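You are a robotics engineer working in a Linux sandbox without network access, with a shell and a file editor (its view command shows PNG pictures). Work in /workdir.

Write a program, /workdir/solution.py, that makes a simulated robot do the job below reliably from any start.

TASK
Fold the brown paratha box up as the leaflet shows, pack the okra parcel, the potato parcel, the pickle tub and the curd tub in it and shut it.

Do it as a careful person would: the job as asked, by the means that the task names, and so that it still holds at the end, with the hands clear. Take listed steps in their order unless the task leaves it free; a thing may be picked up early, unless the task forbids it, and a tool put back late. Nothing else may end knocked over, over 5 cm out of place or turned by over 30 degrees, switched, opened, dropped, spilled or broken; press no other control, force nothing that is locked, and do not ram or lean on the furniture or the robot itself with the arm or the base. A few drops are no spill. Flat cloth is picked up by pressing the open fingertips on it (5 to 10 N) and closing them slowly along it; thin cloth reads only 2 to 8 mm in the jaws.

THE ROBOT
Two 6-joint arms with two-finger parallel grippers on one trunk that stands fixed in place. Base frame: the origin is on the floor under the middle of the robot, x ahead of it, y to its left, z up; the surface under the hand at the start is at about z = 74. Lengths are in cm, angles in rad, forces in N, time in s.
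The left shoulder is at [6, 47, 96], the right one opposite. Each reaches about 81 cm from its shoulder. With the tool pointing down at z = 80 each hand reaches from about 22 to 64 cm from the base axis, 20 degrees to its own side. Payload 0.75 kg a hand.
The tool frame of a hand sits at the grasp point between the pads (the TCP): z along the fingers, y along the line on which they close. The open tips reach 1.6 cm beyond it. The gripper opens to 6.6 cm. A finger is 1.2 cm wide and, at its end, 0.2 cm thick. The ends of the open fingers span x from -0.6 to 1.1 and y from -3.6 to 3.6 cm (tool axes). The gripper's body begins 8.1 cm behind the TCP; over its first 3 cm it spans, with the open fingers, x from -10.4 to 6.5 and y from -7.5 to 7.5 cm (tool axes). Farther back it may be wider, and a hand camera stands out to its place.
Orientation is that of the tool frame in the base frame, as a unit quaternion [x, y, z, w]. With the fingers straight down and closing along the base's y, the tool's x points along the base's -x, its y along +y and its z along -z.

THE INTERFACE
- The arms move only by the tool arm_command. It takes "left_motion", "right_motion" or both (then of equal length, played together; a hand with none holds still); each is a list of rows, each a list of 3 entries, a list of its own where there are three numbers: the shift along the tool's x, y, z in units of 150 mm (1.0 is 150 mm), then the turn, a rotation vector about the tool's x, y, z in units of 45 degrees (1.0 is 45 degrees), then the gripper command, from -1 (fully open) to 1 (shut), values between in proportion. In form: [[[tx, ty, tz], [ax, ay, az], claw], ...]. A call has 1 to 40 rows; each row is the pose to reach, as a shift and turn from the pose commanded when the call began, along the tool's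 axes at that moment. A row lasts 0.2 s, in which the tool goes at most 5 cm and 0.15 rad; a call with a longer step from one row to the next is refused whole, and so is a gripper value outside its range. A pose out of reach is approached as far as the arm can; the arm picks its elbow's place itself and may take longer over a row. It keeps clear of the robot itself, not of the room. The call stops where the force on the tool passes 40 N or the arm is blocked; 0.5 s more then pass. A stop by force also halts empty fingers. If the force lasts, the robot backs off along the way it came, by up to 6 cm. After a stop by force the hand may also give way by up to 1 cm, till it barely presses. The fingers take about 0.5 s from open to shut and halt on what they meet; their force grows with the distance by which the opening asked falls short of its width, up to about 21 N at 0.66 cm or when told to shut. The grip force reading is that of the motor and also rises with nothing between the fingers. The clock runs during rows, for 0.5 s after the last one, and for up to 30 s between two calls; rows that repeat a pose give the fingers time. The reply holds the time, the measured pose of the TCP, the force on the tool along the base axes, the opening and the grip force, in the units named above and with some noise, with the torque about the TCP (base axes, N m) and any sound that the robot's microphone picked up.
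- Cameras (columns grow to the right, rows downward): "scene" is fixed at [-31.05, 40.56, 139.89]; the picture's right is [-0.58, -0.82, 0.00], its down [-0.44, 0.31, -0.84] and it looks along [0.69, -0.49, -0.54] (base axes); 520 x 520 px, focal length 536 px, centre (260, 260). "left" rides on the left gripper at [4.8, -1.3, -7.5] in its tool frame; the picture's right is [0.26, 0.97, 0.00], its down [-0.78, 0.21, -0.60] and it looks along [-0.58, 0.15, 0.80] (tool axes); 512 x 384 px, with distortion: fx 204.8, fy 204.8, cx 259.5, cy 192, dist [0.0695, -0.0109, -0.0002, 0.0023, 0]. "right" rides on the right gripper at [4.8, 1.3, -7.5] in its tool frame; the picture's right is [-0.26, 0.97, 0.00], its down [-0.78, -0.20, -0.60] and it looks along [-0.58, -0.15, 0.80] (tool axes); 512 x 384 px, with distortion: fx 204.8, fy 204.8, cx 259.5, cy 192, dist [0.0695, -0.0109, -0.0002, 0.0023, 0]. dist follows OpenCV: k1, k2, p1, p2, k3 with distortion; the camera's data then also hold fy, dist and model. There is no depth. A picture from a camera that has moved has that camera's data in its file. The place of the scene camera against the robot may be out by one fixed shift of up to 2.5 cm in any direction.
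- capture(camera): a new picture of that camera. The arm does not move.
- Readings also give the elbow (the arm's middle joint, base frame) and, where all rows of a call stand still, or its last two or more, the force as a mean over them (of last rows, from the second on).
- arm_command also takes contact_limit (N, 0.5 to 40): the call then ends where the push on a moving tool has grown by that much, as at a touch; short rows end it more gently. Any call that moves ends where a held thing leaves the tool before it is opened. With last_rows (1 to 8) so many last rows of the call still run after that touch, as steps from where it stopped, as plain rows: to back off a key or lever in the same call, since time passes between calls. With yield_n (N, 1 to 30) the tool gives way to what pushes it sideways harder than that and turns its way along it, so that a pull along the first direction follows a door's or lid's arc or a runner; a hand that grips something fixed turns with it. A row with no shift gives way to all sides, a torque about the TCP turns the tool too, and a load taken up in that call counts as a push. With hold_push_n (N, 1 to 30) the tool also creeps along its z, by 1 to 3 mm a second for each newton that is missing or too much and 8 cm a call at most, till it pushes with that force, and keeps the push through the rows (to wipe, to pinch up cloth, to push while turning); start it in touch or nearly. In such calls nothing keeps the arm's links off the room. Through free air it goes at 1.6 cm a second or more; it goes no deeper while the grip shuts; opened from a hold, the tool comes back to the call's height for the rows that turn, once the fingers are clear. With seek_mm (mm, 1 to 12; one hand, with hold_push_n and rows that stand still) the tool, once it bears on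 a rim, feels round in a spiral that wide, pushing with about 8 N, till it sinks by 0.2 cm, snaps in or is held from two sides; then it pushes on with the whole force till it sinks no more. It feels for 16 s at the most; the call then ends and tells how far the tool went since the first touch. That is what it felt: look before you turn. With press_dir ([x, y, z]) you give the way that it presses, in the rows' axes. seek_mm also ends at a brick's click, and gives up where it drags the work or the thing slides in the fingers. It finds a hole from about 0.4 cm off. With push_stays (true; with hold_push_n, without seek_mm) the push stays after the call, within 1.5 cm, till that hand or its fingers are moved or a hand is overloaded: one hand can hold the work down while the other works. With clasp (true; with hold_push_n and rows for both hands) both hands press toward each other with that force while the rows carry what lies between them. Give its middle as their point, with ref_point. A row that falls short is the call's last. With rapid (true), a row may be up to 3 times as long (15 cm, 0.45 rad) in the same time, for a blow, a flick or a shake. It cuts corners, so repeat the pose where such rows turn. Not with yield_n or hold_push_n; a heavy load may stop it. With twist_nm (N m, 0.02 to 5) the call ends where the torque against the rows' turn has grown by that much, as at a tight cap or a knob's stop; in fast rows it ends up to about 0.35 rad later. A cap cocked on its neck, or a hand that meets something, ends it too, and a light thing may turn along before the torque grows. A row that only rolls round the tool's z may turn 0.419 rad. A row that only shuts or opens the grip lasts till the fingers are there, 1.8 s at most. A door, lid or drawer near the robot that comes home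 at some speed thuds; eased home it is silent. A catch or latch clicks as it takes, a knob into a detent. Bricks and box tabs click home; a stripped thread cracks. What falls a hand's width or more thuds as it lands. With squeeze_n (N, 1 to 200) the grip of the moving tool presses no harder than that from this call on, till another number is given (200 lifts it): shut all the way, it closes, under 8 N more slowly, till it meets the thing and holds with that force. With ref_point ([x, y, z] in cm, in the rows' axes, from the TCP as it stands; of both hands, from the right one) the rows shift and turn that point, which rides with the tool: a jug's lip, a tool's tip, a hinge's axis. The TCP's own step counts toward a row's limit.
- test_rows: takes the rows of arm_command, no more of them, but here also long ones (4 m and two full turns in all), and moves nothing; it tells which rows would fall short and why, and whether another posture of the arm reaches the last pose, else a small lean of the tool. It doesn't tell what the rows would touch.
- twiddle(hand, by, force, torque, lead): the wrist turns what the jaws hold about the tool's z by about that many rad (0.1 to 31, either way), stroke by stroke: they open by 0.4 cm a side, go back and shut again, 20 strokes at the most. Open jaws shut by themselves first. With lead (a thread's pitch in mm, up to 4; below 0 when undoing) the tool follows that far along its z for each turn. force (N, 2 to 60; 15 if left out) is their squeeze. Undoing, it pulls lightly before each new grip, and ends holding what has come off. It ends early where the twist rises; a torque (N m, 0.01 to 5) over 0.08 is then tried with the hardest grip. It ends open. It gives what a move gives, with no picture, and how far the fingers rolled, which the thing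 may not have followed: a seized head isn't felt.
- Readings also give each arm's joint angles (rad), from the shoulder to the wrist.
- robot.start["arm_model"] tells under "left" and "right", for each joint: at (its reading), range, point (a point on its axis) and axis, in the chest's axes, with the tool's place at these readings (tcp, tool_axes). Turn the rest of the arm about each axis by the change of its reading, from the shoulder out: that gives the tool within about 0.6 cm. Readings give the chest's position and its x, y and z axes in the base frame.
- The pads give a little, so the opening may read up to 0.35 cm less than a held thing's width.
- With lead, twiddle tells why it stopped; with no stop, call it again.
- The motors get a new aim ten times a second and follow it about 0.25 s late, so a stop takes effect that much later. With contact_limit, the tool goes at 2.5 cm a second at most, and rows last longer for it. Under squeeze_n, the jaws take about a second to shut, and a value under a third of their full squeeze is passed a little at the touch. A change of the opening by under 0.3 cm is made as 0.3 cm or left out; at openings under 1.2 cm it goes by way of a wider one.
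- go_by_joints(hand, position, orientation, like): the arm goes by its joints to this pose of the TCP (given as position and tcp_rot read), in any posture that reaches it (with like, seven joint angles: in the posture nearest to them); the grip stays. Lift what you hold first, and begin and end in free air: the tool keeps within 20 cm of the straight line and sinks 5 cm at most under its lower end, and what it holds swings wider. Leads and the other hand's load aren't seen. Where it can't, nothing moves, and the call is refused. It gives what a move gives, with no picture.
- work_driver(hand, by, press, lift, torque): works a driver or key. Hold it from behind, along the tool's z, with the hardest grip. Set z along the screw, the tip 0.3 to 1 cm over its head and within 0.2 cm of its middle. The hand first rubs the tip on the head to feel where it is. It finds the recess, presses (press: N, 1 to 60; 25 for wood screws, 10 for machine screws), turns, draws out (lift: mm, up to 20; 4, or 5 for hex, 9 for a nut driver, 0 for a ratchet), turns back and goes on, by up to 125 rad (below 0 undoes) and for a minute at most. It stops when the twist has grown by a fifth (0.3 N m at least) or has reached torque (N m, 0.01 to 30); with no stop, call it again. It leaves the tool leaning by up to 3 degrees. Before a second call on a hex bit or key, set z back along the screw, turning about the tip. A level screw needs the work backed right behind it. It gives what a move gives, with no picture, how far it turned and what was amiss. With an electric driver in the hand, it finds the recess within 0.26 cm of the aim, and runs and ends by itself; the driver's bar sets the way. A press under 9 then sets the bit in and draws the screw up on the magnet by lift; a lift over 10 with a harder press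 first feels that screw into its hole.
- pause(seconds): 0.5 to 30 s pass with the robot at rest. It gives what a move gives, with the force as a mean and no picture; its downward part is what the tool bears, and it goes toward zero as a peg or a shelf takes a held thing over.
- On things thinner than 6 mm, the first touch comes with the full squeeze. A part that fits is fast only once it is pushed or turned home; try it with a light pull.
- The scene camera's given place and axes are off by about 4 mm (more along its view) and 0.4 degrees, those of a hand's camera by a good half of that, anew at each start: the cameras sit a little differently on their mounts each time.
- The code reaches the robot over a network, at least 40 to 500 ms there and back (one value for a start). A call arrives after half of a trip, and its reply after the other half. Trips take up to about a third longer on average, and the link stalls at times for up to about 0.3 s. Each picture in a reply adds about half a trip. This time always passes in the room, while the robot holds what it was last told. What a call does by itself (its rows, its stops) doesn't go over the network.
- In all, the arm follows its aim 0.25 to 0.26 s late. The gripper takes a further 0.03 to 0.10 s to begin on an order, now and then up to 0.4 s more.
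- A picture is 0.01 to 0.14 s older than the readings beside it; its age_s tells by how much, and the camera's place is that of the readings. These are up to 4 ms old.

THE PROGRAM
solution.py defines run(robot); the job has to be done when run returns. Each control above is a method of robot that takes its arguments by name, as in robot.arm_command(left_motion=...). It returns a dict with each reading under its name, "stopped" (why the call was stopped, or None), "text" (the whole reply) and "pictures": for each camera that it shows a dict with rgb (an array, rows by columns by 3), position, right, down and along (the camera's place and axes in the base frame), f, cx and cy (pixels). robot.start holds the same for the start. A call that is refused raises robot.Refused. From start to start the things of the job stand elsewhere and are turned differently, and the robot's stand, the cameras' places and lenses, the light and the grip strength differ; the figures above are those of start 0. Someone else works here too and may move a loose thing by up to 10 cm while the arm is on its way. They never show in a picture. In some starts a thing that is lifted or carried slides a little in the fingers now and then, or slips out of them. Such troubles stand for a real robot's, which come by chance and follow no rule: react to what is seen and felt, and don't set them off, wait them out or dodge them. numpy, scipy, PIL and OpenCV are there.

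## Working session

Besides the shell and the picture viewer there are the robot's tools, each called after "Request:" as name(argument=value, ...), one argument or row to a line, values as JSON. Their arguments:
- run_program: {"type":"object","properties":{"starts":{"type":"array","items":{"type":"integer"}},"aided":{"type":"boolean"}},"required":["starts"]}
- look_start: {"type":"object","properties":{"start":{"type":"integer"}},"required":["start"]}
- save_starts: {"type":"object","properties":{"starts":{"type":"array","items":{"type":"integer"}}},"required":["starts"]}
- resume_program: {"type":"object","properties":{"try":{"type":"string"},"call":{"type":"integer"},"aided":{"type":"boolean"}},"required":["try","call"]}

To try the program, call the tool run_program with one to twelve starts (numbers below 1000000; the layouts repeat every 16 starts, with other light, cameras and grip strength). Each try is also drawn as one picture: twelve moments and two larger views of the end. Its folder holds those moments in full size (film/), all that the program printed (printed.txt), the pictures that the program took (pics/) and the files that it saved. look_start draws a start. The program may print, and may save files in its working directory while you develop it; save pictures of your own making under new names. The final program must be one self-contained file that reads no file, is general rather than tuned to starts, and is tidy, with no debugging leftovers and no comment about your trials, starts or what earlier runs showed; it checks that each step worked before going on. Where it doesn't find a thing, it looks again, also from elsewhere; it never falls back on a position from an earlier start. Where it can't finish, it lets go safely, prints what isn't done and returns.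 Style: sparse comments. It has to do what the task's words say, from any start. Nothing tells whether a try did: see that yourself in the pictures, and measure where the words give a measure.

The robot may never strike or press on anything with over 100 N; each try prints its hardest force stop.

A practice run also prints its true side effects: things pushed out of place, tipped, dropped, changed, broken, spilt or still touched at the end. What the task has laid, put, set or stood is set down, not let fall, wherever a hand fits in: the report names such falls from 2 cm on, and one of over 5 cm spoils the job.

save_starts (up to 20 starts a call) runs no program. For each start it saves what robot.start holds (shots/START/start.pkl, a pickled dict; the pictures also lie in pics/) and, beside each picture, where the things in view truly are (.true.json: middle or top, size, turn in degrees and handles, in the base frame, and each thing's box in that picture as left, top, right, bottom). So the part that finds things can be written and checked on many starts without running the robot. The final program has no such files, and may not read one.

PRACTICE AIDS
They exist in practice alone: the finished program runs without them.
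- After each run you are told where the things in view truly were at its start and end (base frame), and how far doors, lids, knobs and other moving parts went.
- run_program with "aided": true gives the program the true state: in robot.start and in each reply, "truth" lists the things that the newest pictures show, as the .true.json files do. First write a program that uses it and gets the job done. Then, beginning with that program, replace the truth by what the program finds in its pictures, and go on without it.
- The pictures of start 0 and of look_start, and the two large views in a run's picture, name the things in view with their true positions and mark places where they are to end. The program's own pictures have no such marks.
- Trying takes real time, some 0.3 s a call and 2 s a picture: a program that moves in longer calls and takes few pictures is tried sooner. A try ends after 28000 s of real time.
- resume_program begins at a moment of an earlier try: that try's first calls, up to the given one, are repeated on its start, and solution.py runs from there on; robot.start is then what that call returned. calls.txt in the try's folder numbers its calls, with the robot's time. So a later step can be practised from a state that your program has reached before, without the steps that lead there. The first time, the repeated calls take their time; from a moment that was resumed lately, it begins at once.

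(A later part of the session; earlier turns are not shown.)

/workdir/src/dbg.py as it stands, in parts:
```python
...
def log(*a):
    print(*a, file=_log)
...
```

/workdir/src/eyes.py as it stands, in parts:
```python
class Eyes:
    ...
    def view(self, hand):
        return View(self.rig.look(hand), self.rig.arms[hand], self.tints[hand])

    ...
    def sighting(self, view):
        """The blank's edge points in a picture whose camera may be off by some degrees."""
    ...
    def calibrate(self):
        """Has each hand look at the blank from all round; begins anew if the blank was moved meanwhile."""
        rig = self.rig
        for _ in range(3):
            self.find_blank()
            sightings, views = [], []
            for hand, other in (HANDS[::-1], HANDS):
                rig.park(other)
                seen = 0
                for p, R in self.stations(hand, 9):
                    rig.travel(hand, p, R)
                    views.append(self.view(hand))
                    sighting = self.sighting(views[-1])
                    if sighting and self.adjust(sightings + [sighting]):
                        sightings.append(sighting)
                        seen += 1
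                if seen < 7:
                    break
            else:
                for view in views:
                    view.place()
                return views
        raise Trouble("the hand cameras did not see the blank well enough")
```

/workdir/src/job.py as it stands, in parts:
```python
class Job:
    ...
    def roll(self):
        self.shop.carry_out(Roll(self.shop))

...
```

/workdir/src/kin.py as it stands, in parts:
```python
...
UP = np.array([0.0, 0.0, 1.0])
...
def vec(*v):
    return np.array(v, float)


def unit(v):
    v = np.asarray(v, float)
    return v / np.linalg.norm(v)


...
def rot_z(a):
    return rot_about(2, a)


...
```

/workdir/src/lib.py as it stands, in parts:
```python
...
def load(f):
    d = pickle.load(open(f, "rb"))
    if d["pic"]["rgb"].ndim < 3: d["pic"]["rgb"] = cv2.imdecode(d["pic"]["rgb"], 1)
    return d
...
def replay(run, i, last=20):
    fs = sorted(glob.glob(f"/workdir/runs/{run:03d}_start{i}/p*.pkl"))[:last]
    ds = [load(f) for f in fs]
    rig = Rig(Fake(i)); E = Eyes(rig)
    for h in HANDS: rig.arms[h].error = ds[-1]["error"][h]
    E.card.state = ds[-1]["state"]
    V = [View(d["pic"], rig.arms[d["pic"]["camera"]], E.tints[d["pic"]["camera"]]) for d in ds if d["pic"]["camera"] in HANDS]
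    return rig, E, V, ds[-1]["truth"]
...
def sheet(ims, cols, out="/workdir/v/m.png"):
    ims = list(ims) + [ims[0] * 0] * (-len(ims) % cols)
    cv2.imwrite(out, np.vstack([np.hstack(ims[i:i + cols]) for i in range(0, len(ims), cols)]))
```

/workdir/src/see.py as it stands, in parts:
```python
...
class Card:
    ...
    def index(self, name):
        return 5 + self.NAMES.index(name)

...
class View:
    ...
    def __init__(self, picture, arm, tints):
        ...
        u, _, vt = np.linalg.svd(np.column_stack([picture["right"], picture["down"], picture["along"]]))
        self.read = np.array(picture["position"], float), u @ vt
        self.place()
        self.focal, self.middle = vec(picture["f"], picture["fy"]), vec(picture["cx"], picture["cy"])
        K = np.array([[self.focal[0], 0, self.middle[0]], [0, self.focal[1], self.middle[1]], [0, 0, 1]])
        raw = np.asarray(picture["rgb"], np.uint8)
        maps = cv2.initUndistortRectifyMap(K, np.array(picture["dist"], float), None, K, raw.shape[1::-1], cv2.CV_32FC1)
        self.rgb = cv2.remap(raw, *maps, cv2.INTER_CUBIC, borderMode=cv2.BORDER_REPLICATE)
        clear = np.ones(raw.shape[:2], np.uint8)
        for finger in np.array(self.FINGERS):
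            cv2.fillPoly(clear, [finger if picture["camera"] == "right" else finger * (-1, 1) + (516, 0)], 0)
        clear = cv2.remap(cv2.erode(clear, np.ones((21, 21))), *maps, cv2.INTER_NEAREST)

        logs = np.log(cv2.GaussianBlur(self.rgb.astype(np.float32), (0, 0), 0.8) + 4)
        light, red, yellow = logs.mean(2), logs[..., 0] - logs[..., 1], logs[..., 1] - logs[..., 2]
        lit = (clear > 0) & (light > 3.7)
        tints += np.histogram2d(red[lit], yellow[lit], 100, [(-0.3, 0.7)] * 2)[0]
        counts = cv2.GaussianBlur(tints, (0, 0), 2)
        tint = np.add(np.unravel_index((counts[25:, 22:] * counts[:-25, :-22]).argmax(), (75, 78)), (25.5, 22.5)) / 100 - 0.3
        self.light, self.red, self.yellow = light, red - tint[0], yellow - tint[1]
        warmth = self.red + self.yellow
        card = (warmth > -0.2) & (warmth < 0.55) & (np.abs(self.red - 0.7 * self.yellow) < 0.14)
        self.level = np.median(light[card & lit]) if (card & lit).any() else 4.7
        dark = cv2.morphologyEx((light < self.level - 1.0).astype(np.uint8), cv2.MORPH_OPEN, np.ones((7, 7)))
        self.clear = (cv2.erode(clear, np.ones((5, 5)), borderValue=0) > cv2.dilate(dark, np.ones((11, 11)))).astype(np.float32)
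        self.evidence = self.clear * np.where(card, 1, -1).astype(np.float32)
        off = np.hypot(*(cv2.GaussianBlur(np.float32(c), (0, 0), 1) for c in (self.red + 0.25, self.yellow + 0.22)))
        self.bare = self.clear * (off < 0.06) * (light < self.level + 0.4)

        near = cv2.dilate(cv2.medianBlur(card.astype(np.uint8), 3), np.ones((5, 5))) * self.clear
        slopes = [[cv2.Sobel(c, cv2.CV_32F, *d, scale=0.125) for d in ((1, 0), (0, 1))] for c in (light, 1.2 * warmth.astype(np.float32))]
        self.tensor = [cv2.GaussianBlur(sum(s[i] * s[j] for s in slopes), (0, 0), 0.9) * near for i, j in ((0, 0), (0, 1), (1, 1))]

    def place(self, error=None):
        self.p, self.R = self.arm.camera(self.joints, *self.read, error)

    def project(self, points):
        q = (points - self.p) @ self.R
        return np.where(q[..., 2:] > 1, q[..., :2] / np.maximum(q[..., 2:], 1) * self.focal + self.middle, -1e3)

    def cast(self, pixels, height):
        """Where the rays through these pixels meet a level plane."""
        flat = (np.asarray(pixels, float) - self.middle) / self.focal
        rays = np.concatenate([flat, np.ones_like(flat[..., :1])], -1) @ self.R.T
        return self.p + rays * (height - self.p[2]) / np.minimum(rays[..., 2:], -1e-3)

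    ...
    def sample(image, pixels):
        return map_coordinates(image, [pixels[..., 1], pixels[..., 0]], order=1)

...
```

View /workdir/runs/064_start1/film.png

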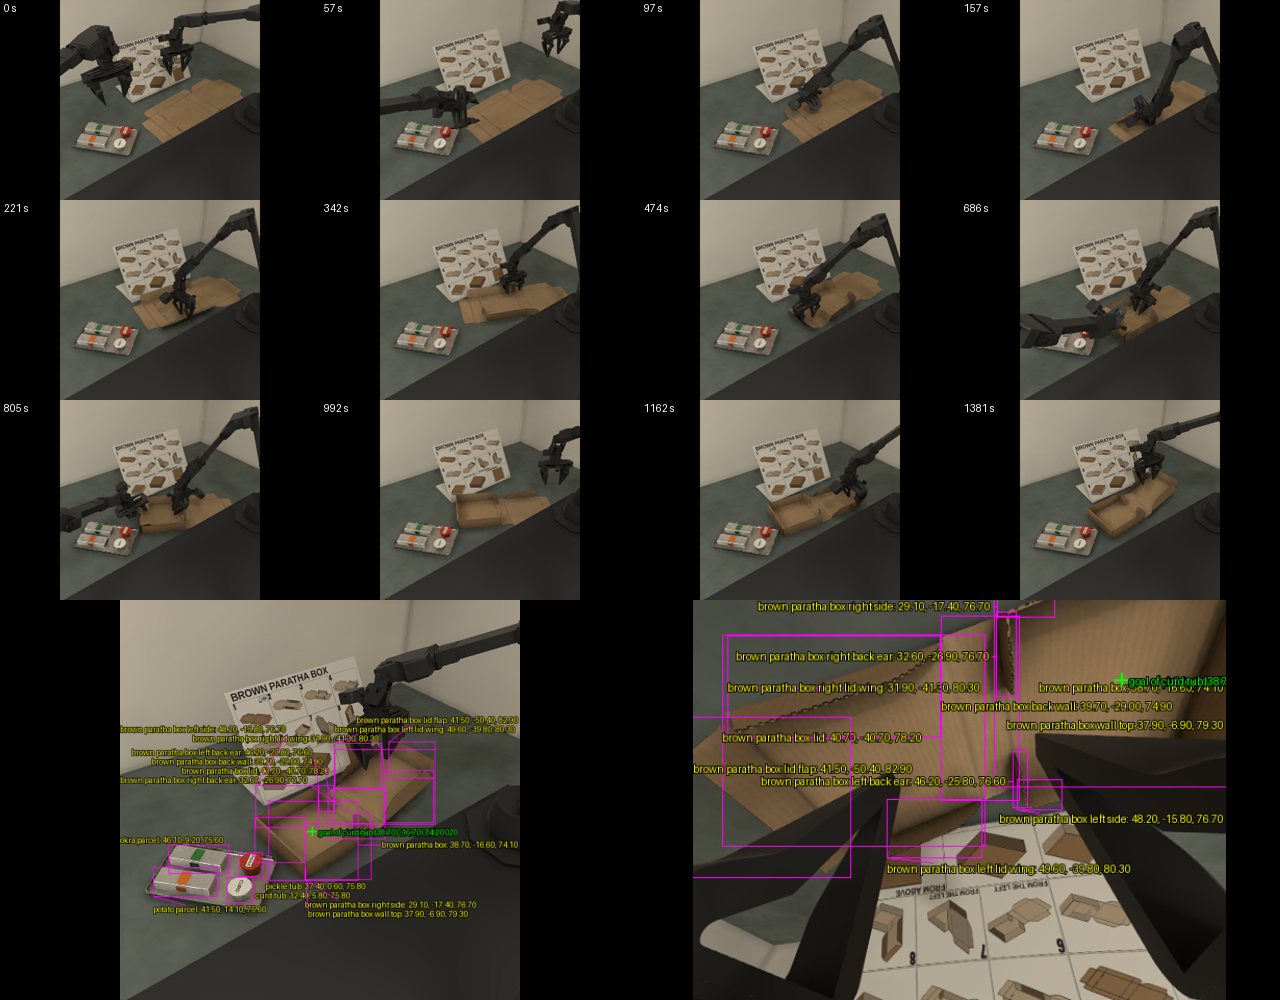

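```bash
cd /workdir; python3 - <<'EOF'
import json,glob
for i in range(16):
    T={}
    for f in glob.glob(f'shots/{i}/pics/*.true.json'):
        d=json.load(open(f))
        for t in (d if isinstance(d,list) else d.get('things',d.get('truth',[]))): T[t['name']]=t
    s=''
    for n in ('brown paratha box','order tray','okra parcel','potato parcel','pickle tub','curd tub','leaflet'):
        t=T.get(n)
        s+=' %s(%.0f,%.0f|%.0f)'%(n[:3],t['centre'][0],t['centre'][1],t['yaw']) if t else ' %s?'%n[:3]
    print(i,s,[k for k in T if 'paratha box' not in k and k not in ('order tray','okra parcel','potato parcel','pickle tub','curd tub','leaflet')])
EOF
```

```text
0  bro(30,-19|143) ord(46,20|-123) okr(44,25|-124) pot(40,20|-122) pic(54,19|-123) cur(50,13|-123) lea? []
1  bro(32,-30|-174) ord(40,8|134) okr(46,9|133) pot(41,14|135) pic(37,0|134) cur(32,6|134) lea(65,-33|-88) []
2  bro(35,-37|-177) ord(39,4|100) okr(44,1|99) pot(43,8|101) pic(32,-1|100) cur(31,6|100) lea? []
3  bro(36,-30|-166) ord(38,7|25) okr(37,2|24) pot(43,4|26) pic(32,13|25) cur(38,16|25) lea? []
4  bro(44,-26|175) ord(58,12|149) okr(64,14|148) pot(58,18|149) pic(58,4|149) cur(51,8|149) lea? []
5  bro(50,-27|-171) ord(52,9|137) okr(58,10|136) pot(53,14|138) pic(50,1|137) cur(44,6|137) lea? []
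6  bro(39,-13|173) ord(46,25|-137) okr(45,31|-138) pot(40,26|-136) pic(53,22|-137) cur(48,17|-137) lea? []
7  bro(34,-26|155) ord(45,10|180) okr(49,15|179) pot(42,15|-179) pic(49,3|180) cur(42,3|180) lea? []
8  bro(42,-12|164) ord(52,19|147) okr(57,21|146) pot(51,25|148) pic(51,10|147) cur(45,14|147) lea? []
9  bro(27,-28|167) ord(46,9|111) okr(51,8|110) pot(49,14|112) pic(40,3|111) cur(37,10|111) lea(65,-32|-88) []
10  bro(33,-28|152) ord(46,12|-101) okr(42,16|-102) pot(40,9|-100) pic(54,14|-101) cur(52,7|-101) lea(65,-34|-104) []
11  bro(42,-18|-179) ord? okr(47,22|119) pot(43,27|121) pic(36,15|120) cur(32,22|120) lea? []
12  bro(28,-10|164) ord(36,23|85) okr(41,20|84) pot(42,26|86) pic(29,21|85) cur(29,28|85) lea? []
13  bro(39,-16|-170) ord(40,18|-8) okr(36,14|-9) pot(43,13|-7) pic(37,26|-8) cur(45,25|-8) lea? []
14  bro(33,-23|-172) ord(46,14|-86) okr(41,17|-87) pot(41,10|-85) pic(53,18|-86) cur(54,11|-86) lea? []
15  bro(35,-20|-175) ord(44,18|97) okr(49,16|96) pot(48,22|98) pic(37,14|97) cur(36,21|97) lea? []
```

```bash
cd /workdir/src; cat > t5.py <<'EOF'
from lib import *
ims=[]
for i in (0,2,3,4,5,7,8,13):
    r,E,V,T=replay(63,i)
    c=vec(*T['order tray']['centre'][:2],77)
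    grid=np.mgrid[-16:16:0.125,-16:16:0.125,0:1].transpose(1,2,3,0)[:,:,0]+c
    sc=[(np.mean(v.sample(v.clear,v.project(grid[::8,::8])))/np.linalg.norm(v.p-c)**2,k) for k,v in enumerate(V)]
    for _,k in sorted(sc)[::-1][:2]:
        v=V[k]; px=v.project(grid).astype(np.float32)
        im=cv2.remap(v.rgb,px[...,0],px[...,1],cv2.INTER_CUBIC)[::-1,::-1,::-1].copy()
        cv2.putText(im,"%d/%d d%.0f h%.0f"%(i,k,np.linalg.norm(v.p-c),v.p[2]-77),(2,12),0,0.4,(0,255,255))
        ims.append(im)
sheet(ims,4)
EOF
python3 t5.py
```

```text
(no output)
```

View /workdir/v/m.png

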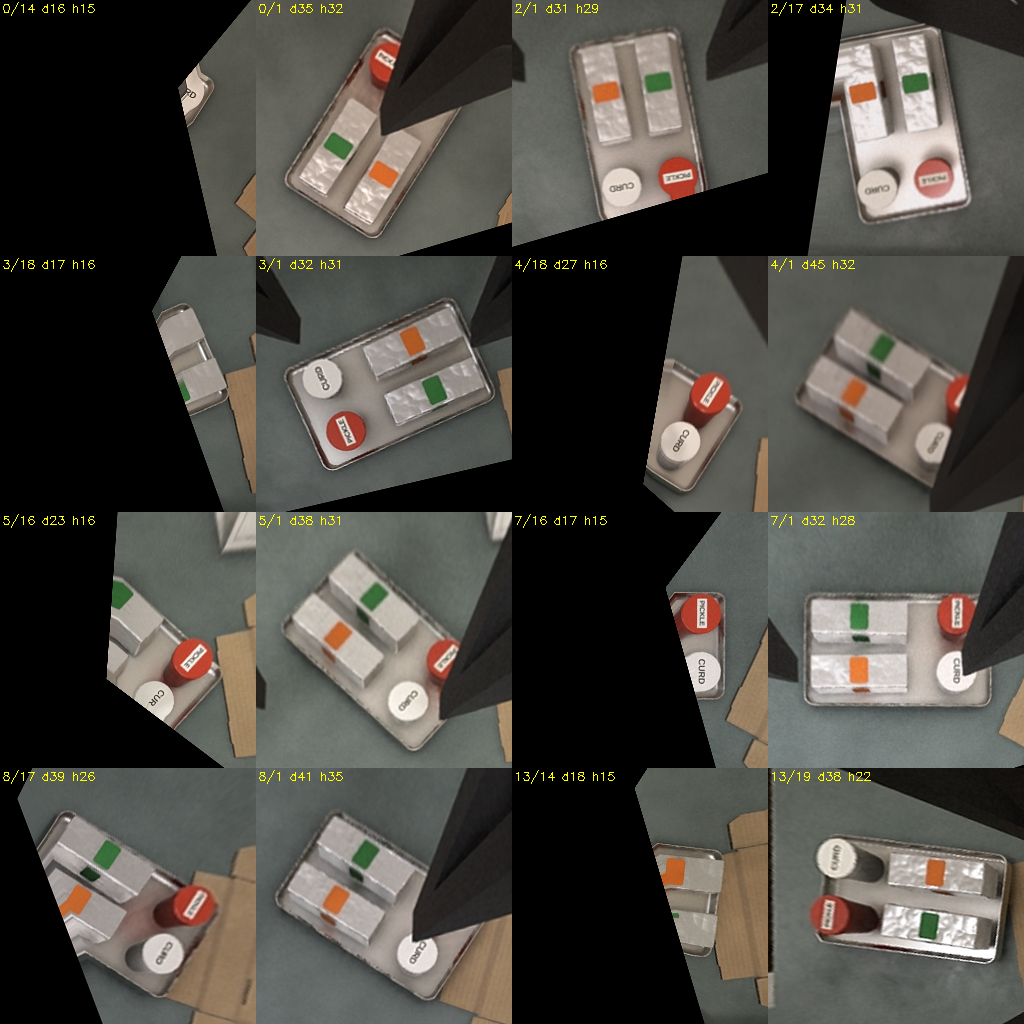

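```bash
cd /workdir/src; cat > t6.py <<'EOF'
from lib import *
N=('okra parcel','potato parcel','pickle tub','curd tub')
data=[]
acc={n:[] for n in N}
for i in (0,2,3,4,5,7,8,13):
    r,E,V,T=replay(63,i)
    for k,v in enumerate(V):
        for n in N:
            t=T[n]; c=vec(*t['centre'][:2],t['foot_top_z'][1])
            grid=np.mgrid[-3.5:3.5:0.05,-7:7:0.05,0:1].transpose(1,2,3,0)[:,:,0]@rot_z(math.radians(t['yaw'])).T+c
            px=v.project(grid)
            d=np.linalg.norm(v.p-c)
            if v.sample(v.clear,px[30:110:4,100:180:4]).mean()>0.9 and d<40:
                f=np.stack([v.sample(a,px) for a in (v.light-v.level,v.red,v.yellow)],-1)
                acc[n].append((i,k,d,f,cv2.remap(v.rgb,*px.astype(np.float32).transpose(2,0,1),cv2.INTER_CUBIC)))
for n in N:
    print(n,len(acc[n]))
    for i,k,d,f,_ in acc[n][::2]:
        print('  ',i,k,'%.0f'%d,'mid',np.median(f[62:78,132:148].reshape(-1,3),0),'off',np.median(f[62:78,168:180].reshape(-1,3),0) if 'tub' in n else np.median(f[50:90,185:230].reshape(-1,3),0), np.median(f[98:108,132:148].reshape(-1,3),0) if 'tub' in n else '')
ims=[]
for n in N:
    for a in sorted(acc[n],key=lambda a:a[2])[:4]: ims.append(a[4][...,::-1].copy())
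sheet(ims,4)
EOF
python3 t6.py
```

```text
okra parcel 20
   0 1 34 mid [-0.33 -0.82  0.34] off [ 0.47 -0.16 -0.24] 
   2 1 33 mid [-0.29 -0.81  0.35] off [ 0.53 -0.16 -0.24] 
   2 17 33 mid [-0.33 -0.79  0.3 ] off [ 0.8 -0.2 -0.3] 
   3 8 39 mid [-0.35 -0.79  0.31] off [ 0.66 -0.19 -0.29] 
   3 15 37 mid [-0.41 -0.81  0.32] off [ 0.55 -0.18 -0.26] 
   3 17 35 mid [-0.59 -0.8   0.33] off [ 0.44 -0.17 -0.25] 
   7 1 35 mid [-0.52 -0.84  0.39] off [ 0.4  -0.14 -0.22] 
   8 17 40 mid [-0.47 -0.84  0.36] off [ 0.24 -0.14 -0.22] 
   13 12 34 mid [-0.36 -0.83  0.36] off [ 0.38 -0.16 -0.23] 
   13 18 27 mid [-0.3  -0.77  0.28] off [ 0.87 -0.2  -0.3 ] 
potato parcel 19
   0 1 34 mid [-0.04  0.44  0.53] off [ 0.45 -0.16 -0.24] 
   2 1 33 mid [-0.    0.45  0.51] off [ 0.61 -0.17 -0.25] 
   2 17 35 mid [-0.02  0.43  0.41] off [ 0.83 -0.21 -0.3 ] 
   3 11 32 mid [-0.12  0.45  0.55] off [ 0.49 -0.16 -0.24] 
   3 17 38 mid [-0.18  0.44  0.5 ] off [ 0.44 -0.17 -0.25] 
   5 1 39 mid [-0.24  0.46  0.51] off [ 0.43 -0.15 -0.23] 
   7 13 39 mid [-0.1   0.4   0.49] off [ 0.51 -0.16 -0.25] 
   13 13 40 mid [-0.11  0.39  0.4 ] off [ 0.29 -0.16 -0.22] 
   13 17 33 mid [-0.1   0.44  0.47] off [ 0.72 -0.2  -0.3 ] 
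   13 19 35 mid [-0.04  0.44  0.47] off [ 0.62 -0.17 -0.28] 
pickle tub 17
   0 17 38 mid [ 0.44 -0.15 -0.22] off [-0.3   0.76  0.01] [ 0.54 -0.13 -0.22]
   2 15 33 mid [ 0.54 -0.14 -0.23] off [-0.04  0.55 -0.13] [ 0.54  0.02 -0.22]
   3 1 31 mid [ 0.06  0.39 -0.13] off [ 0.37  0.09 -0.23] [-0.08  0.53 -0.09]
   5 9 38 mid [ 0.51 -0.11 -0.24] off [-0.18  0.76  0.01] [ 0.51  0.04 -0.22]
   5 16 24 mid [ 0.35 -0.16 -0.23] off [-0.4   0.82  0.07] [ 0.44 -0.05 -0.23]
   5 19 29 mid [ 0.42 -0.1  -0.23] off [-0.28  0.76 -0.01] [ 0.22  0.27 -0.16]
   7 17 26 mid [ 0.29 -0.14 -0.23] off [-0.37  0.79  0.04] [ 0.26 -0.14 -0.23]
   8 14 28 mid [ 0.26 -0.16 -0.21] off [-0.47  0.79  0.03] [ 0.2  -0.15 -0.2 ]
   13 12 33 mid [ 0.13  0.27 -0.12] off [-0.35  0.8   0.06] [-0.22  0.57 -0.03]
curd tub 27
   0 17 34 mid [ 0.37 -0.17 -0.23] off [ 0.67 -0.17 -0.24] [ 0.66 -0.17 -0.23]
   2 1 29 mid [ 0.77 -0.18 -0.24] off [ 0.73 -0.17 -0.25] [ 0.78 -0.18 -0.25]
   2 17 36 mid [ 0.56 -0.17 -0.24] off [ 0.71 -0.17 -0.26] [ 0.71 -0.17 -0.25]
   3 17 39 mid [ 0.66 -0.17 -0.24] off [ 0.34 -0.16 -0.22] [ 0.63 -0.17 -0.24]
   4 18 23 mid [ 0.46 -0.16 -0.23] off [ 0.57 -0.17 -0.24] [ 0.47 -0.16 -0.23]
   5 1 34 mid [ 0.31 -0.16 -0.22] off [ 0.6  -0.16 -0.24] [ 0.55 -0.16 -0.24]
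   5 11 33 mid [ 0.24 -0.15 -0.22] off [ 0.54 -0.16 -0.24] [ 0.58 -0.16 -0.24]
   5 17 37 mid [ 0.26 -0.16 -0.25] off [ 0.59 -0.16 -0.25] [ 0.58 -0.16 -0.25]
   5 19 30 mid [ 0.58 -0.16 -0.24] off [ 0.56 -0.15 -0.23] [ 0.62 -0.16 -0.24]
   7 13 34 mid [ 0.28 -0.15 -0.23] off [ 0.54 -0.17 -0.23] [ 0.29 -0.15 -0.22]
   7 17 22 mid [ 0.25 -0.14 -0.23] off [ 0.56 -0.14 -0.24] [ 0.28 -0.14 -0.23]
   8 12 38 mid [ 0.22 -0.16 -0.21] off [ 0.56 -0.16 -0.22] [ 0.38 -0.16 -0.21]
   8 17 40 mid [ 0.29 -0.14 -0.21] off [ 0.56 -0.15 -0.22] [ 0.31 -0.15 -0.2 ]
   13 17 37 mid [ 0.52 -0.18 -0.25] off [ 0.7  -0.17 -0.25] [ 0.69 -0.18 -0.25]
```

View /workdir/v/m.png

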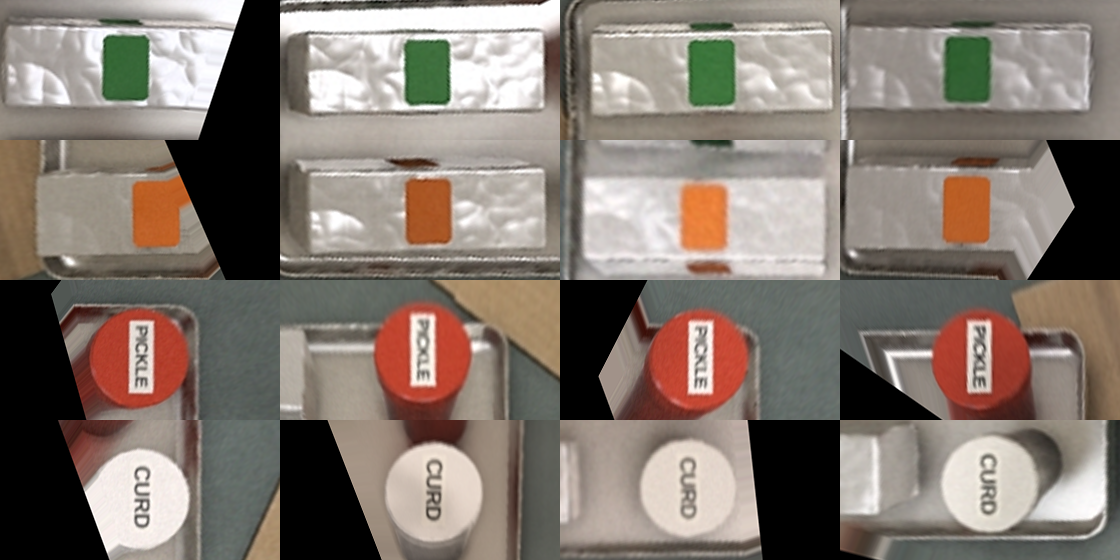

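```bash
cd /workdir/src; python3 - <<'EOF'
import re
s=open('see.py').read()
old=s[s.index("        clear = np.ones(raw.shape[:2], np.uint8)"):s.index("    def place(self, error=None):")]
new='''        clear = np.ones(raw.shape[:2], np.uint8)
        for finger in np.array(self.FINGERS):
            cv2.fillPoly(clear, [finger if picture["camera"] == "right" else finger * (-1, 1) + (516, 0)], 0)
        clear = self.open = cv2.remap(cv2.erode(clear, np.ones((21, 21))), *maps, cv2.INTER_NEAREST)

        logs = np.log(cv2.GaussianBlur(self.rgb.astype(np.float32), (0, 0), 0.8) + 4)
        light, red, yellow = logs.mean(2), logs[..., 0] - logs[..., 1], logs[..., 1] - logs[..., 2]
        lit = (clear > 0) & (light > 3.7)
        tints += np.histogram2d(red[lit], yellow[lit], 100, [(-0.3, 0.7)] * 2)[0]
        counts = cv2.GaussianBlur(tints, (0, 0), 2)
        tint = np.add(np.unravel_index((counts[25:, 22:] * counts[:-25, :-22]).argmax(), (75, 78)), (25.5, 22.5)) / 100 - 0.3
        red, yellow = red - float(tint[0]), yellow - float(tint[1])
        warmth = red + yellow
        card = (warmth > -0.2) & (warmth < 0.55) & (np.abs(red - 0.7 * yellow) < 0.14)
        light -= np.median(light[card & lit]) if (card & lit).sum() > 2000 else np.median(light[lit]) + 0.15
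        dark = cv2.morphologyEx(np.uint8(light < -1.0), cv2.MORPH_OPEN, np.ones((7, 7)))
        self.clear = np.int8(cv2.erode(clear, np.ones((5, 5)), borderValue=0) > cv2.dilate(dark, np.ones((11, 11))))
        self.evidence = np.where(card, self.clear, -self.clear)
        off = np.hypot(*(cv2.GaussianBlur(c, (0, 0), 1) for c in (red + 0.25, yellow + 0.22)))
        self.bare = self.clear * (off < 0.06) * (light < 0.4)

        near = cv2.dilate(cv2.medianBlur(np.uint8(card), 3), np.ones((5, 5))) * np.float32(self.clear)
        slopes = [[cv2.Sobel(c, cv2.CV_32F, *d, scale=0.125) for d in ((1, 0), (0, 1))] for c in (light, 1.2 * warmth)]
        self.tensor = [cv2.GaussianBlur(sum(s[i] * s[j] for s in slopes), (0, 0), 0.9) * near for i, j in ((0, 0), (0, 1), (1, 1))]
        self.colours = light, red, yellow

    def slim(self):
        """Keeps only what the map of the table is made of."""
        self.rgb = self.tensor = self.colours = None

'''
s=s.replace(old,new)
s=s.replace("map_coordinates(image, [pixels[..., 1], pixels[..., 0]], order=1)","map_coordinates(image, [pixels[..., 1], pixels[..., 0]], np.float32, order=1)")
open('see.py','w').write(s)
s=open('eyes.py').read()
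s=s.replace("""                    sighting = self.sighting(views[-1])
""","""                    sighting = self.sighting(views[-1])
                    views[-1].slim()
""")
open('eyes.py','w').write(s)
EOF
cat > items.py <<'EOF'


class Top:
    """A picture cast onto a level plane, in square cells."""

    def __init__(self, view, middle, half, cell):
        self.cell = cell
        self.points = np.mgrid[-half:half:cell, -half:half:cell, 0:1].transpose(1, 2, 3, 0)[:, :, 0] + middle
        pixels = view.project(self.points)
        self.light, self.red, self.yellow = (view.sample(image, pixels) for image in view.colours)
        rays = self.points - view.p
        self.seen = view.sample(view.open, pixels) * (np.hypot(rays[..., 0], rays[..., 1]) < -1.4 * rays[..., 2])
        self.grey = self.tinted(-0.17, -0.24, 0.16) * np.clip(4 * (self.light + 0.1), 0, 1)

    def tinted(self, red, yellow, within):
        return self.seen * np.clip(2 - 1.5 * np.hypot(self.red - red, self.yellow - yellow) / within, 0, 1)

    def stencil(self, heading):
        """Distances from the middle along and across a heading."""
        x, y = np.mgrid[-int(3 / self.cell):int(3 / self.cell) + 1, -int(3 / self.cell):int(3 / self.cell) + 1] * self.cell
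        return np.abs(x * math.cos(heading) + y * math.sin(heading)), np.abs(y * math.cos(heading) - x * math.sin(heading))

    def within(self, margin):
        return np.clip(0.5 + margin / self.cell, 0, 1)

    def mean(self, image, weights):
        return cv2.filter2D(np.float32(image), -1, np.float32(weights / weights.sum()), borderType=cv2.BORDER_CONSTANT)


class Item:
    """A thing to pack. Its place is x, y, the height of its foot and the heading of the label on its top."""

    def __init__(self, name, slot):
        self.name, self.slot, self.place = name, slot, None

    def apart(self, points, place=None):
        """How far points lie outside the thing, as seen from above."""
        place = self.place if place is None else place
        local = np.abs((points[..., :2] - place[:2]) @ rot_z(place[3])[:2, :2]) - self.HALF
        return np.linalg.norm(np.maximum(local, 0), axis=-1) + np.minimum(local.max(-1), 0) - self.RADIUS

    def match(self, view, middle, half, cell, headings):
        top = Top(view, middle, half, cell)
        features = self.features(top)
        scores = np.array([self.likeness(top, *features, *top.stencil(heading)) for heading in headings])
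        k, i, j = np.unravel_index(scores.argmax(), scores.shape)
        return scores[k, i, j], top.points[i, j], headings[k]

    def spot(self, view, near, reach):
        """Looks for the thing round a place whose height it has; tells if it is there."""
        _, middle, heading = self.match(view, near[:3] + self.HEIGHT * UP, reach + 3, 0.25, np.radians(np.arange(0, 180, 15)))
        self.score, middle, heading = self.match(view, middle, 3.5, 0.1, heading + np.radians(np.arange(-10, 11, 2)))
        if self.score > 0.4:
            self.place = vec(*middle[:2], near[2], heading)
        return self.score > 0.4


class Parcel(Item):
    HALF, RADIUS, WIDTH, HEIGHT, TURNS = (2.2, 6.25), 0, 4.4, 2.4, np.radians([0, 180])

    def __init__(self, name, slot, tint):
        super().__init__(name, slot)
        self.tint = tint

    def features(self, top):
        return top.tinted(*self.tint, 0.45), top.grey

    @staticmethod
    def likeness(top, label, foil, u, v):
        inside = top.within(np.minimum(1.6 - u, 1.12 - v))
        rim = top.within(np.minimum(1.95 - u, 1.6 - v)) - inside
        return (top.mean(label, inside) - top.mean(label, rim)) * np.minimum(2 * top.mean(foil, (u < 1.6) * (v > 1.6) * (v < 2.5)), 1)


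class Tub(Item):
    HALF, RADIUS, WIDTH, HEIGHT, TURNS = (0, 0), 2.5, 5.0, 2.8, np.radians(np.arange(0, 360, 30))


class Pickle(Tub):
    @staticmethod
    def features(top):
        return [top.seen * np.clip(3 * (top.red - top.yellow - 0.3), 0, 1), top.seen]

    @staticmethod
    def likeness(top, red, seen, u, v):
        label = top.within(np.minimum(1.9 - u, 0.65 - v))
        return top.mean(red, top.within(2.45 - np.hypot(u, v)) - label) * top.mean(seen - red, label)


class Curd(Tub):
    @staticmethod
    def features(top):
        paper = cv2.morphologyEx(top.light, cv2.MORPH_CLOSE, np.ones((2 * int(0.5 / top.cell) + 1,) * 2))
        white = top.tinted(-0.17, -0.24, 0.16) * np.clip(5 * (paper - 0.2), 0, 1)
        ink = np.clip((paper - top.light - 0.03) / 0.12, 0, 1)
        return white * ink, white * (1 - ink)

    @staticmethod
    def likeness(top, ink, white, u, v):
        text = top.within(np.minimum(1.85 - u, 0.6 - v))
        lid = top.within(2.4 - np.hypot(u, v)) - text
        return top.mean(ink, text) * top.mean(white, lid) ** 2


def order():
    return [Parcel("okra parcel", (0, -5.8, 90), (-0.82, 0.34)), Parcel("potato parcel", (0, 0.05, 90), (0.44, 0.5)),
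            Pickle("pickle tub", (3.7, 5.5, 0)), Curd("curd tub", (-3.7, 5.5, 0))]
EOF
cat > t7.py <<'EOF'
from lib import *
cv2.setNumThreads(1)
res={it.name:[] for it in order()}
tt=0;nn=0
for i in (0,2,3,4,5,7,8,13):
    r,E,V,T=replay(63,i)
    for k,v in enumerate(V):
        for it in order():
            if len(sys.argv)>1 and it.name[:3] not in sys.argv[1]: continue
            t=T[it.name]; c=vec(*t['centre'][:2],t['foot_top_z'][1])
            g=np.mgrid[-2.5:2.6:1,-2.5:2.6:1,0:1].reshape(3,-1).T+c
            vis=v.sample(v.open,v.project(g)).mean(); ray=c-v.p
            vis*= np.hypot(*ray[:2])<-1.3*ray[2]
            t0=time.process_time(); mid=v.cast(vec(256,110),77); mid[2]=74.4
            it.place=None; ok=it.spot(v,mid,30); tt+=time.process_time()-t0; nn+=1
            if abs(mid[:2]-c[:2]).max()>29: vis=0
            e=it.place[:2]-c[:2] if ok else vec(99,99)
            res[it.name].append((i,k,vis,np.linalg.norm(ray),it.score,np.linalg.norm(e),((math.degrees(it.place[3])-t['yaw']+90)%180-90) if ok else 0))
print('cpu',tt/nn)
for n,r in res.items():
    if not r: continue
    r=np.array(r); hit=r[:,5]<1.5; vis=r[:,2]>0.97
    print(n,'visible',vis.sum(),'hit',(hit&vis).sum(),'scores',np.percentile(r[hit&vis,4],[0,10,50]),'err',np.percentile(r[hit,5],[50,90,100]),'yaw',np.percentile(abs(r[hit,6]),[50,90,100]))
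    print('  missed',r[vis&~hit][:,[0,1,3,4]].tolist().__repr__()[:0],[("%d/%d d%.0f s%.2f"%(a[0],a[1],a[3],a[4])) for a in r[vis&~hit]])
    print('  false',[("%d/%d s%.2f e%.1f"%(a[0],a[1],a[4],a[5])) for a in r[~hit&(r[:,5]<99)]],'best other %.2f'%r[(r[:,2]==0)&~hit,4].max())
EOF
python3 t7.py
```

```text
cpu 0.14198097081874997
okra parcel visible 21 hit 21 scores [0.68 0.79 0.88] err [0.47 0.75 0.96] yaw [ 1.   2.7 19. ]
  missed  []
  false ['3/4 s0.41 e1.7'] best other 0.41
potato parcel visible 16 hit 16 scores [0.7  0.77 0.86] err [0.44 0.8  1.27] yaw [1.  2.3 7. ]
  missed  []
  false ['3/16 s0.57 e1.6'] best other 0.18
pickle tub visible 13 hit 13 scores [0.47 0.75 0.82] err [0.4  0.67 0.94] yaw [1. 2. 2.]
  missed  []
  false ['8/16 s0.48 e1.6', '8/17 s0.41 e4.0'] best other 0.48
curd tub visible 17 hit 17 scores [0.55 0.59 0.63] err [0.35 0.66 0.81] yaw [1. 2. 2.]
  missed  []
  false ['0/11 s0.52 e26.8', '2/17 s0.48 e49.9', '3/8 s0.41 e57.0', '8/1 s0.42 e5.5'] best other 0.48
```

```bash
cd /workdir/src; cat > t8.py <<'EOF'
from lib import *
cv2.setNumThreads(1)
ims=[]
for i,ks in ((0,[11]),(2,[17]),(3,[8]),(8,[1])):
    r,E,V,T=replay(63,i)
    for k in ks:
        v=V[k]; it=order()[3]; mid=v.cast(vec(256,110),77); mid[2]=74.4; it.spot(v,mid,30)
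        c=vec(*it.place[:2],77.2)
        grid=np.mgrid[-6:6:0.05,-6:6:0.05,0:1].transpose(1,2,3,0)[:,:,0]+c
        ims.append(cv2.remap(v.rgb,*v.project(grid).astype(np.float32).transpose(2,0,1),cv2.INTER_CUBIC)[...,::-1].copy())
sheet(ims,4)
rows=[]
for i in (0,2,3,4,5,7,8,13):
    r,E,V,T=replay(63,i); es=[]
    for k,v in enumerate(V):
        for n,it in enumerate(order()):
            t=T[it.name]; c=vec(*t['centre'][:2],t['foot_top_z'][1])
            g=np.mgrid[-2.5:2.6:1,-2.5:2.6:1,0:1].reshape(3,-1).T+c
            if v.sample(v.open,v.project(g)).mean()>0.97 and it.spot(v,vec(*c[:2],74.4),1):
                ray=c-v.p; h=unit(ray[:2]); e=it.place[:2]-c[:2]
                rows.append((i,n,k,np.linalg.norm(ray),np.hypot(*ray[:2])/-ray[2],e@h,np.cross(np.r_[h,0],np.r_[e,0])[2])); es.append(e)
    print(i,np.mean(es,0),np.std(es,0),len(es))
rows=np.array(rows)
for n in range(4):
    r=rows[rows[:,1]==n]; print(n,np.polyfit(r[:,4],r[:,5],1),r[:,5].std(),r[:,6].mean(),r[:,6].std())
EOF
python3 t8.py
```

```text
0 [ 0.09 -0.05] [0.13 0.17] 16
2 [0.32 0.02] [0.1 0.1] 13
3 [ 0.21 -0.72] [0.09 0.11] 18
4 [-0.5  -0.64] [0.18 0.14] 4
5 [-0.15 -0.2 ] [0.08 0.2 ] 17
7 [-0.34 -0.17] [0.09 0.13] 10
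8 [-0.21  0.12] [0.26 0.26] 17
13 [0.19 0.53] [0.08 0.1 ] 14
0 [-0.31  0.12] 0.3879582076663715 -0.059198709701361596 0.3159225417509868
1 [-0.28  0.1 ] 0.3455665489516124 -0.15004311807703946 0.35869635404282063
2 [-0.13 -0.14] 0.3455378169819937 -0.014979475459916342 0.2705373171023534
3 [-0.1  -0.09] 0.21571989534677566 -0.12775918796589705 0.28295302866708727
```

View /workdir/v/m.png

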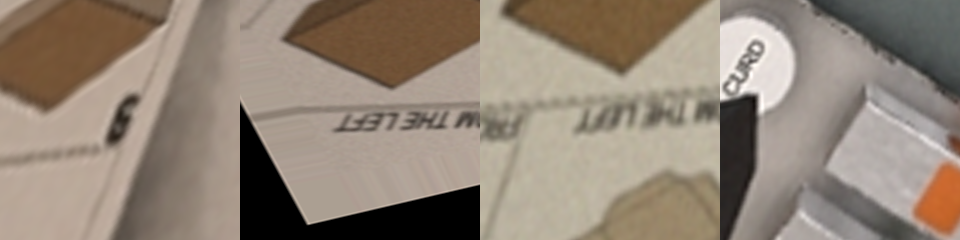

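```bash
cd /workdir/src; python3 - <<'EOF'
s=open('items.py').read()
old=s[s.index("class Curd(Tub):"):s.index("def order():")]
new='''class Curd(Tub):
    @staticmethod
    def features(top):
        paper = cv2.morphologyEx(top.light, cv2.MORPH_CLOSE, np.ones((2 * int(0.5 / top.cell) + 1,) * 2))
        white = top.tinted(-0.17, -0.24, 0.16) * np.clip(5 * (paper - 0.2), 0, 1)
        ink = np.clip((paper - top.light - 0.03) / 0.12, 0, 1)
        slopes = np.gradient(top.light, top.cell)
        return white * ink, white * (1 - ink), *(slope / (np.hypot(*slopes) + 0.08) for slope in slopes)

    @staticmethod
    def likeness(top, ink, white, gx, gy, u, v):
        text = top.within(np.minimum(1.85 - np.abs(u), 0.6 - np.abs(v)))
        lid = top.within(2.4 - np.hypot(u, v)) - text
        return top.mean(ink, text) * top.mean(white, lid) ** 2


'''
s=s.replace(old,'''class Curd(Tub):
    @staticmethod
    def features(top):
        paper = cv2.morphologyEx(top.light, cv2.MORPH_CLOSE, np.ones((2 * int(0.5 / top.cell) + 1,) * 2))
        white = top.tinted(-0.17, -0.24, 0.16) * np.clip(5 * (paper - 0.2), 0, 1)
        ink = np.clip((paper - top.light - 0.03) / 0.12, 0, 1)
        gx, gy = np.gradient(top.light, top.cell)
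        outline = np.zeros_like(ink)
        for x, y in map(polar, range(0, 360, 15)):
            step = cv2.dilate(np.float32(np.clip(np.abs(x * gx + y * gy) / (np.hypot(gx, gy) + 0.03), 0, 1) ** 4), np.ones((2, 2)))
            outline += np.roll(step, np.round(-self.RADIUS / top.cell * vec(x, y)).astype(int), (0, 1)) / 24
        return white * ink, white * (1 - ink), np.minimum(outline / 0.5, 1)

    @staticmethod
    def likeness(top, ink, white, outline, u, v):
        text = top.within(np.minimum(1.85 - u, 0.6 - v))
        lid = top.within(2.4 - np.hypot(u, v)) - text
        return 1.3 * top.mean(ink, text) * top.mean(white, lid) ** 2 * outline


'''.replace("    @staticmethod\n    def features(top):","    def features(self, top):"))
open('items.py','w').write(s)
EOF
python3 t7.py cur
```

```text
cpu 0.1437767668437501
curd tub visible 17 hit 17 scores [0.71 0.76 0.82] err [0.35 0.66 0.81] yaw [1. 2. 2.]
  missed  []
  false ['0/0 s0.48 e15.9', '13/2 s0.40 e17.8', '13/18 s0.44 e17.5'] best other 0.48
```

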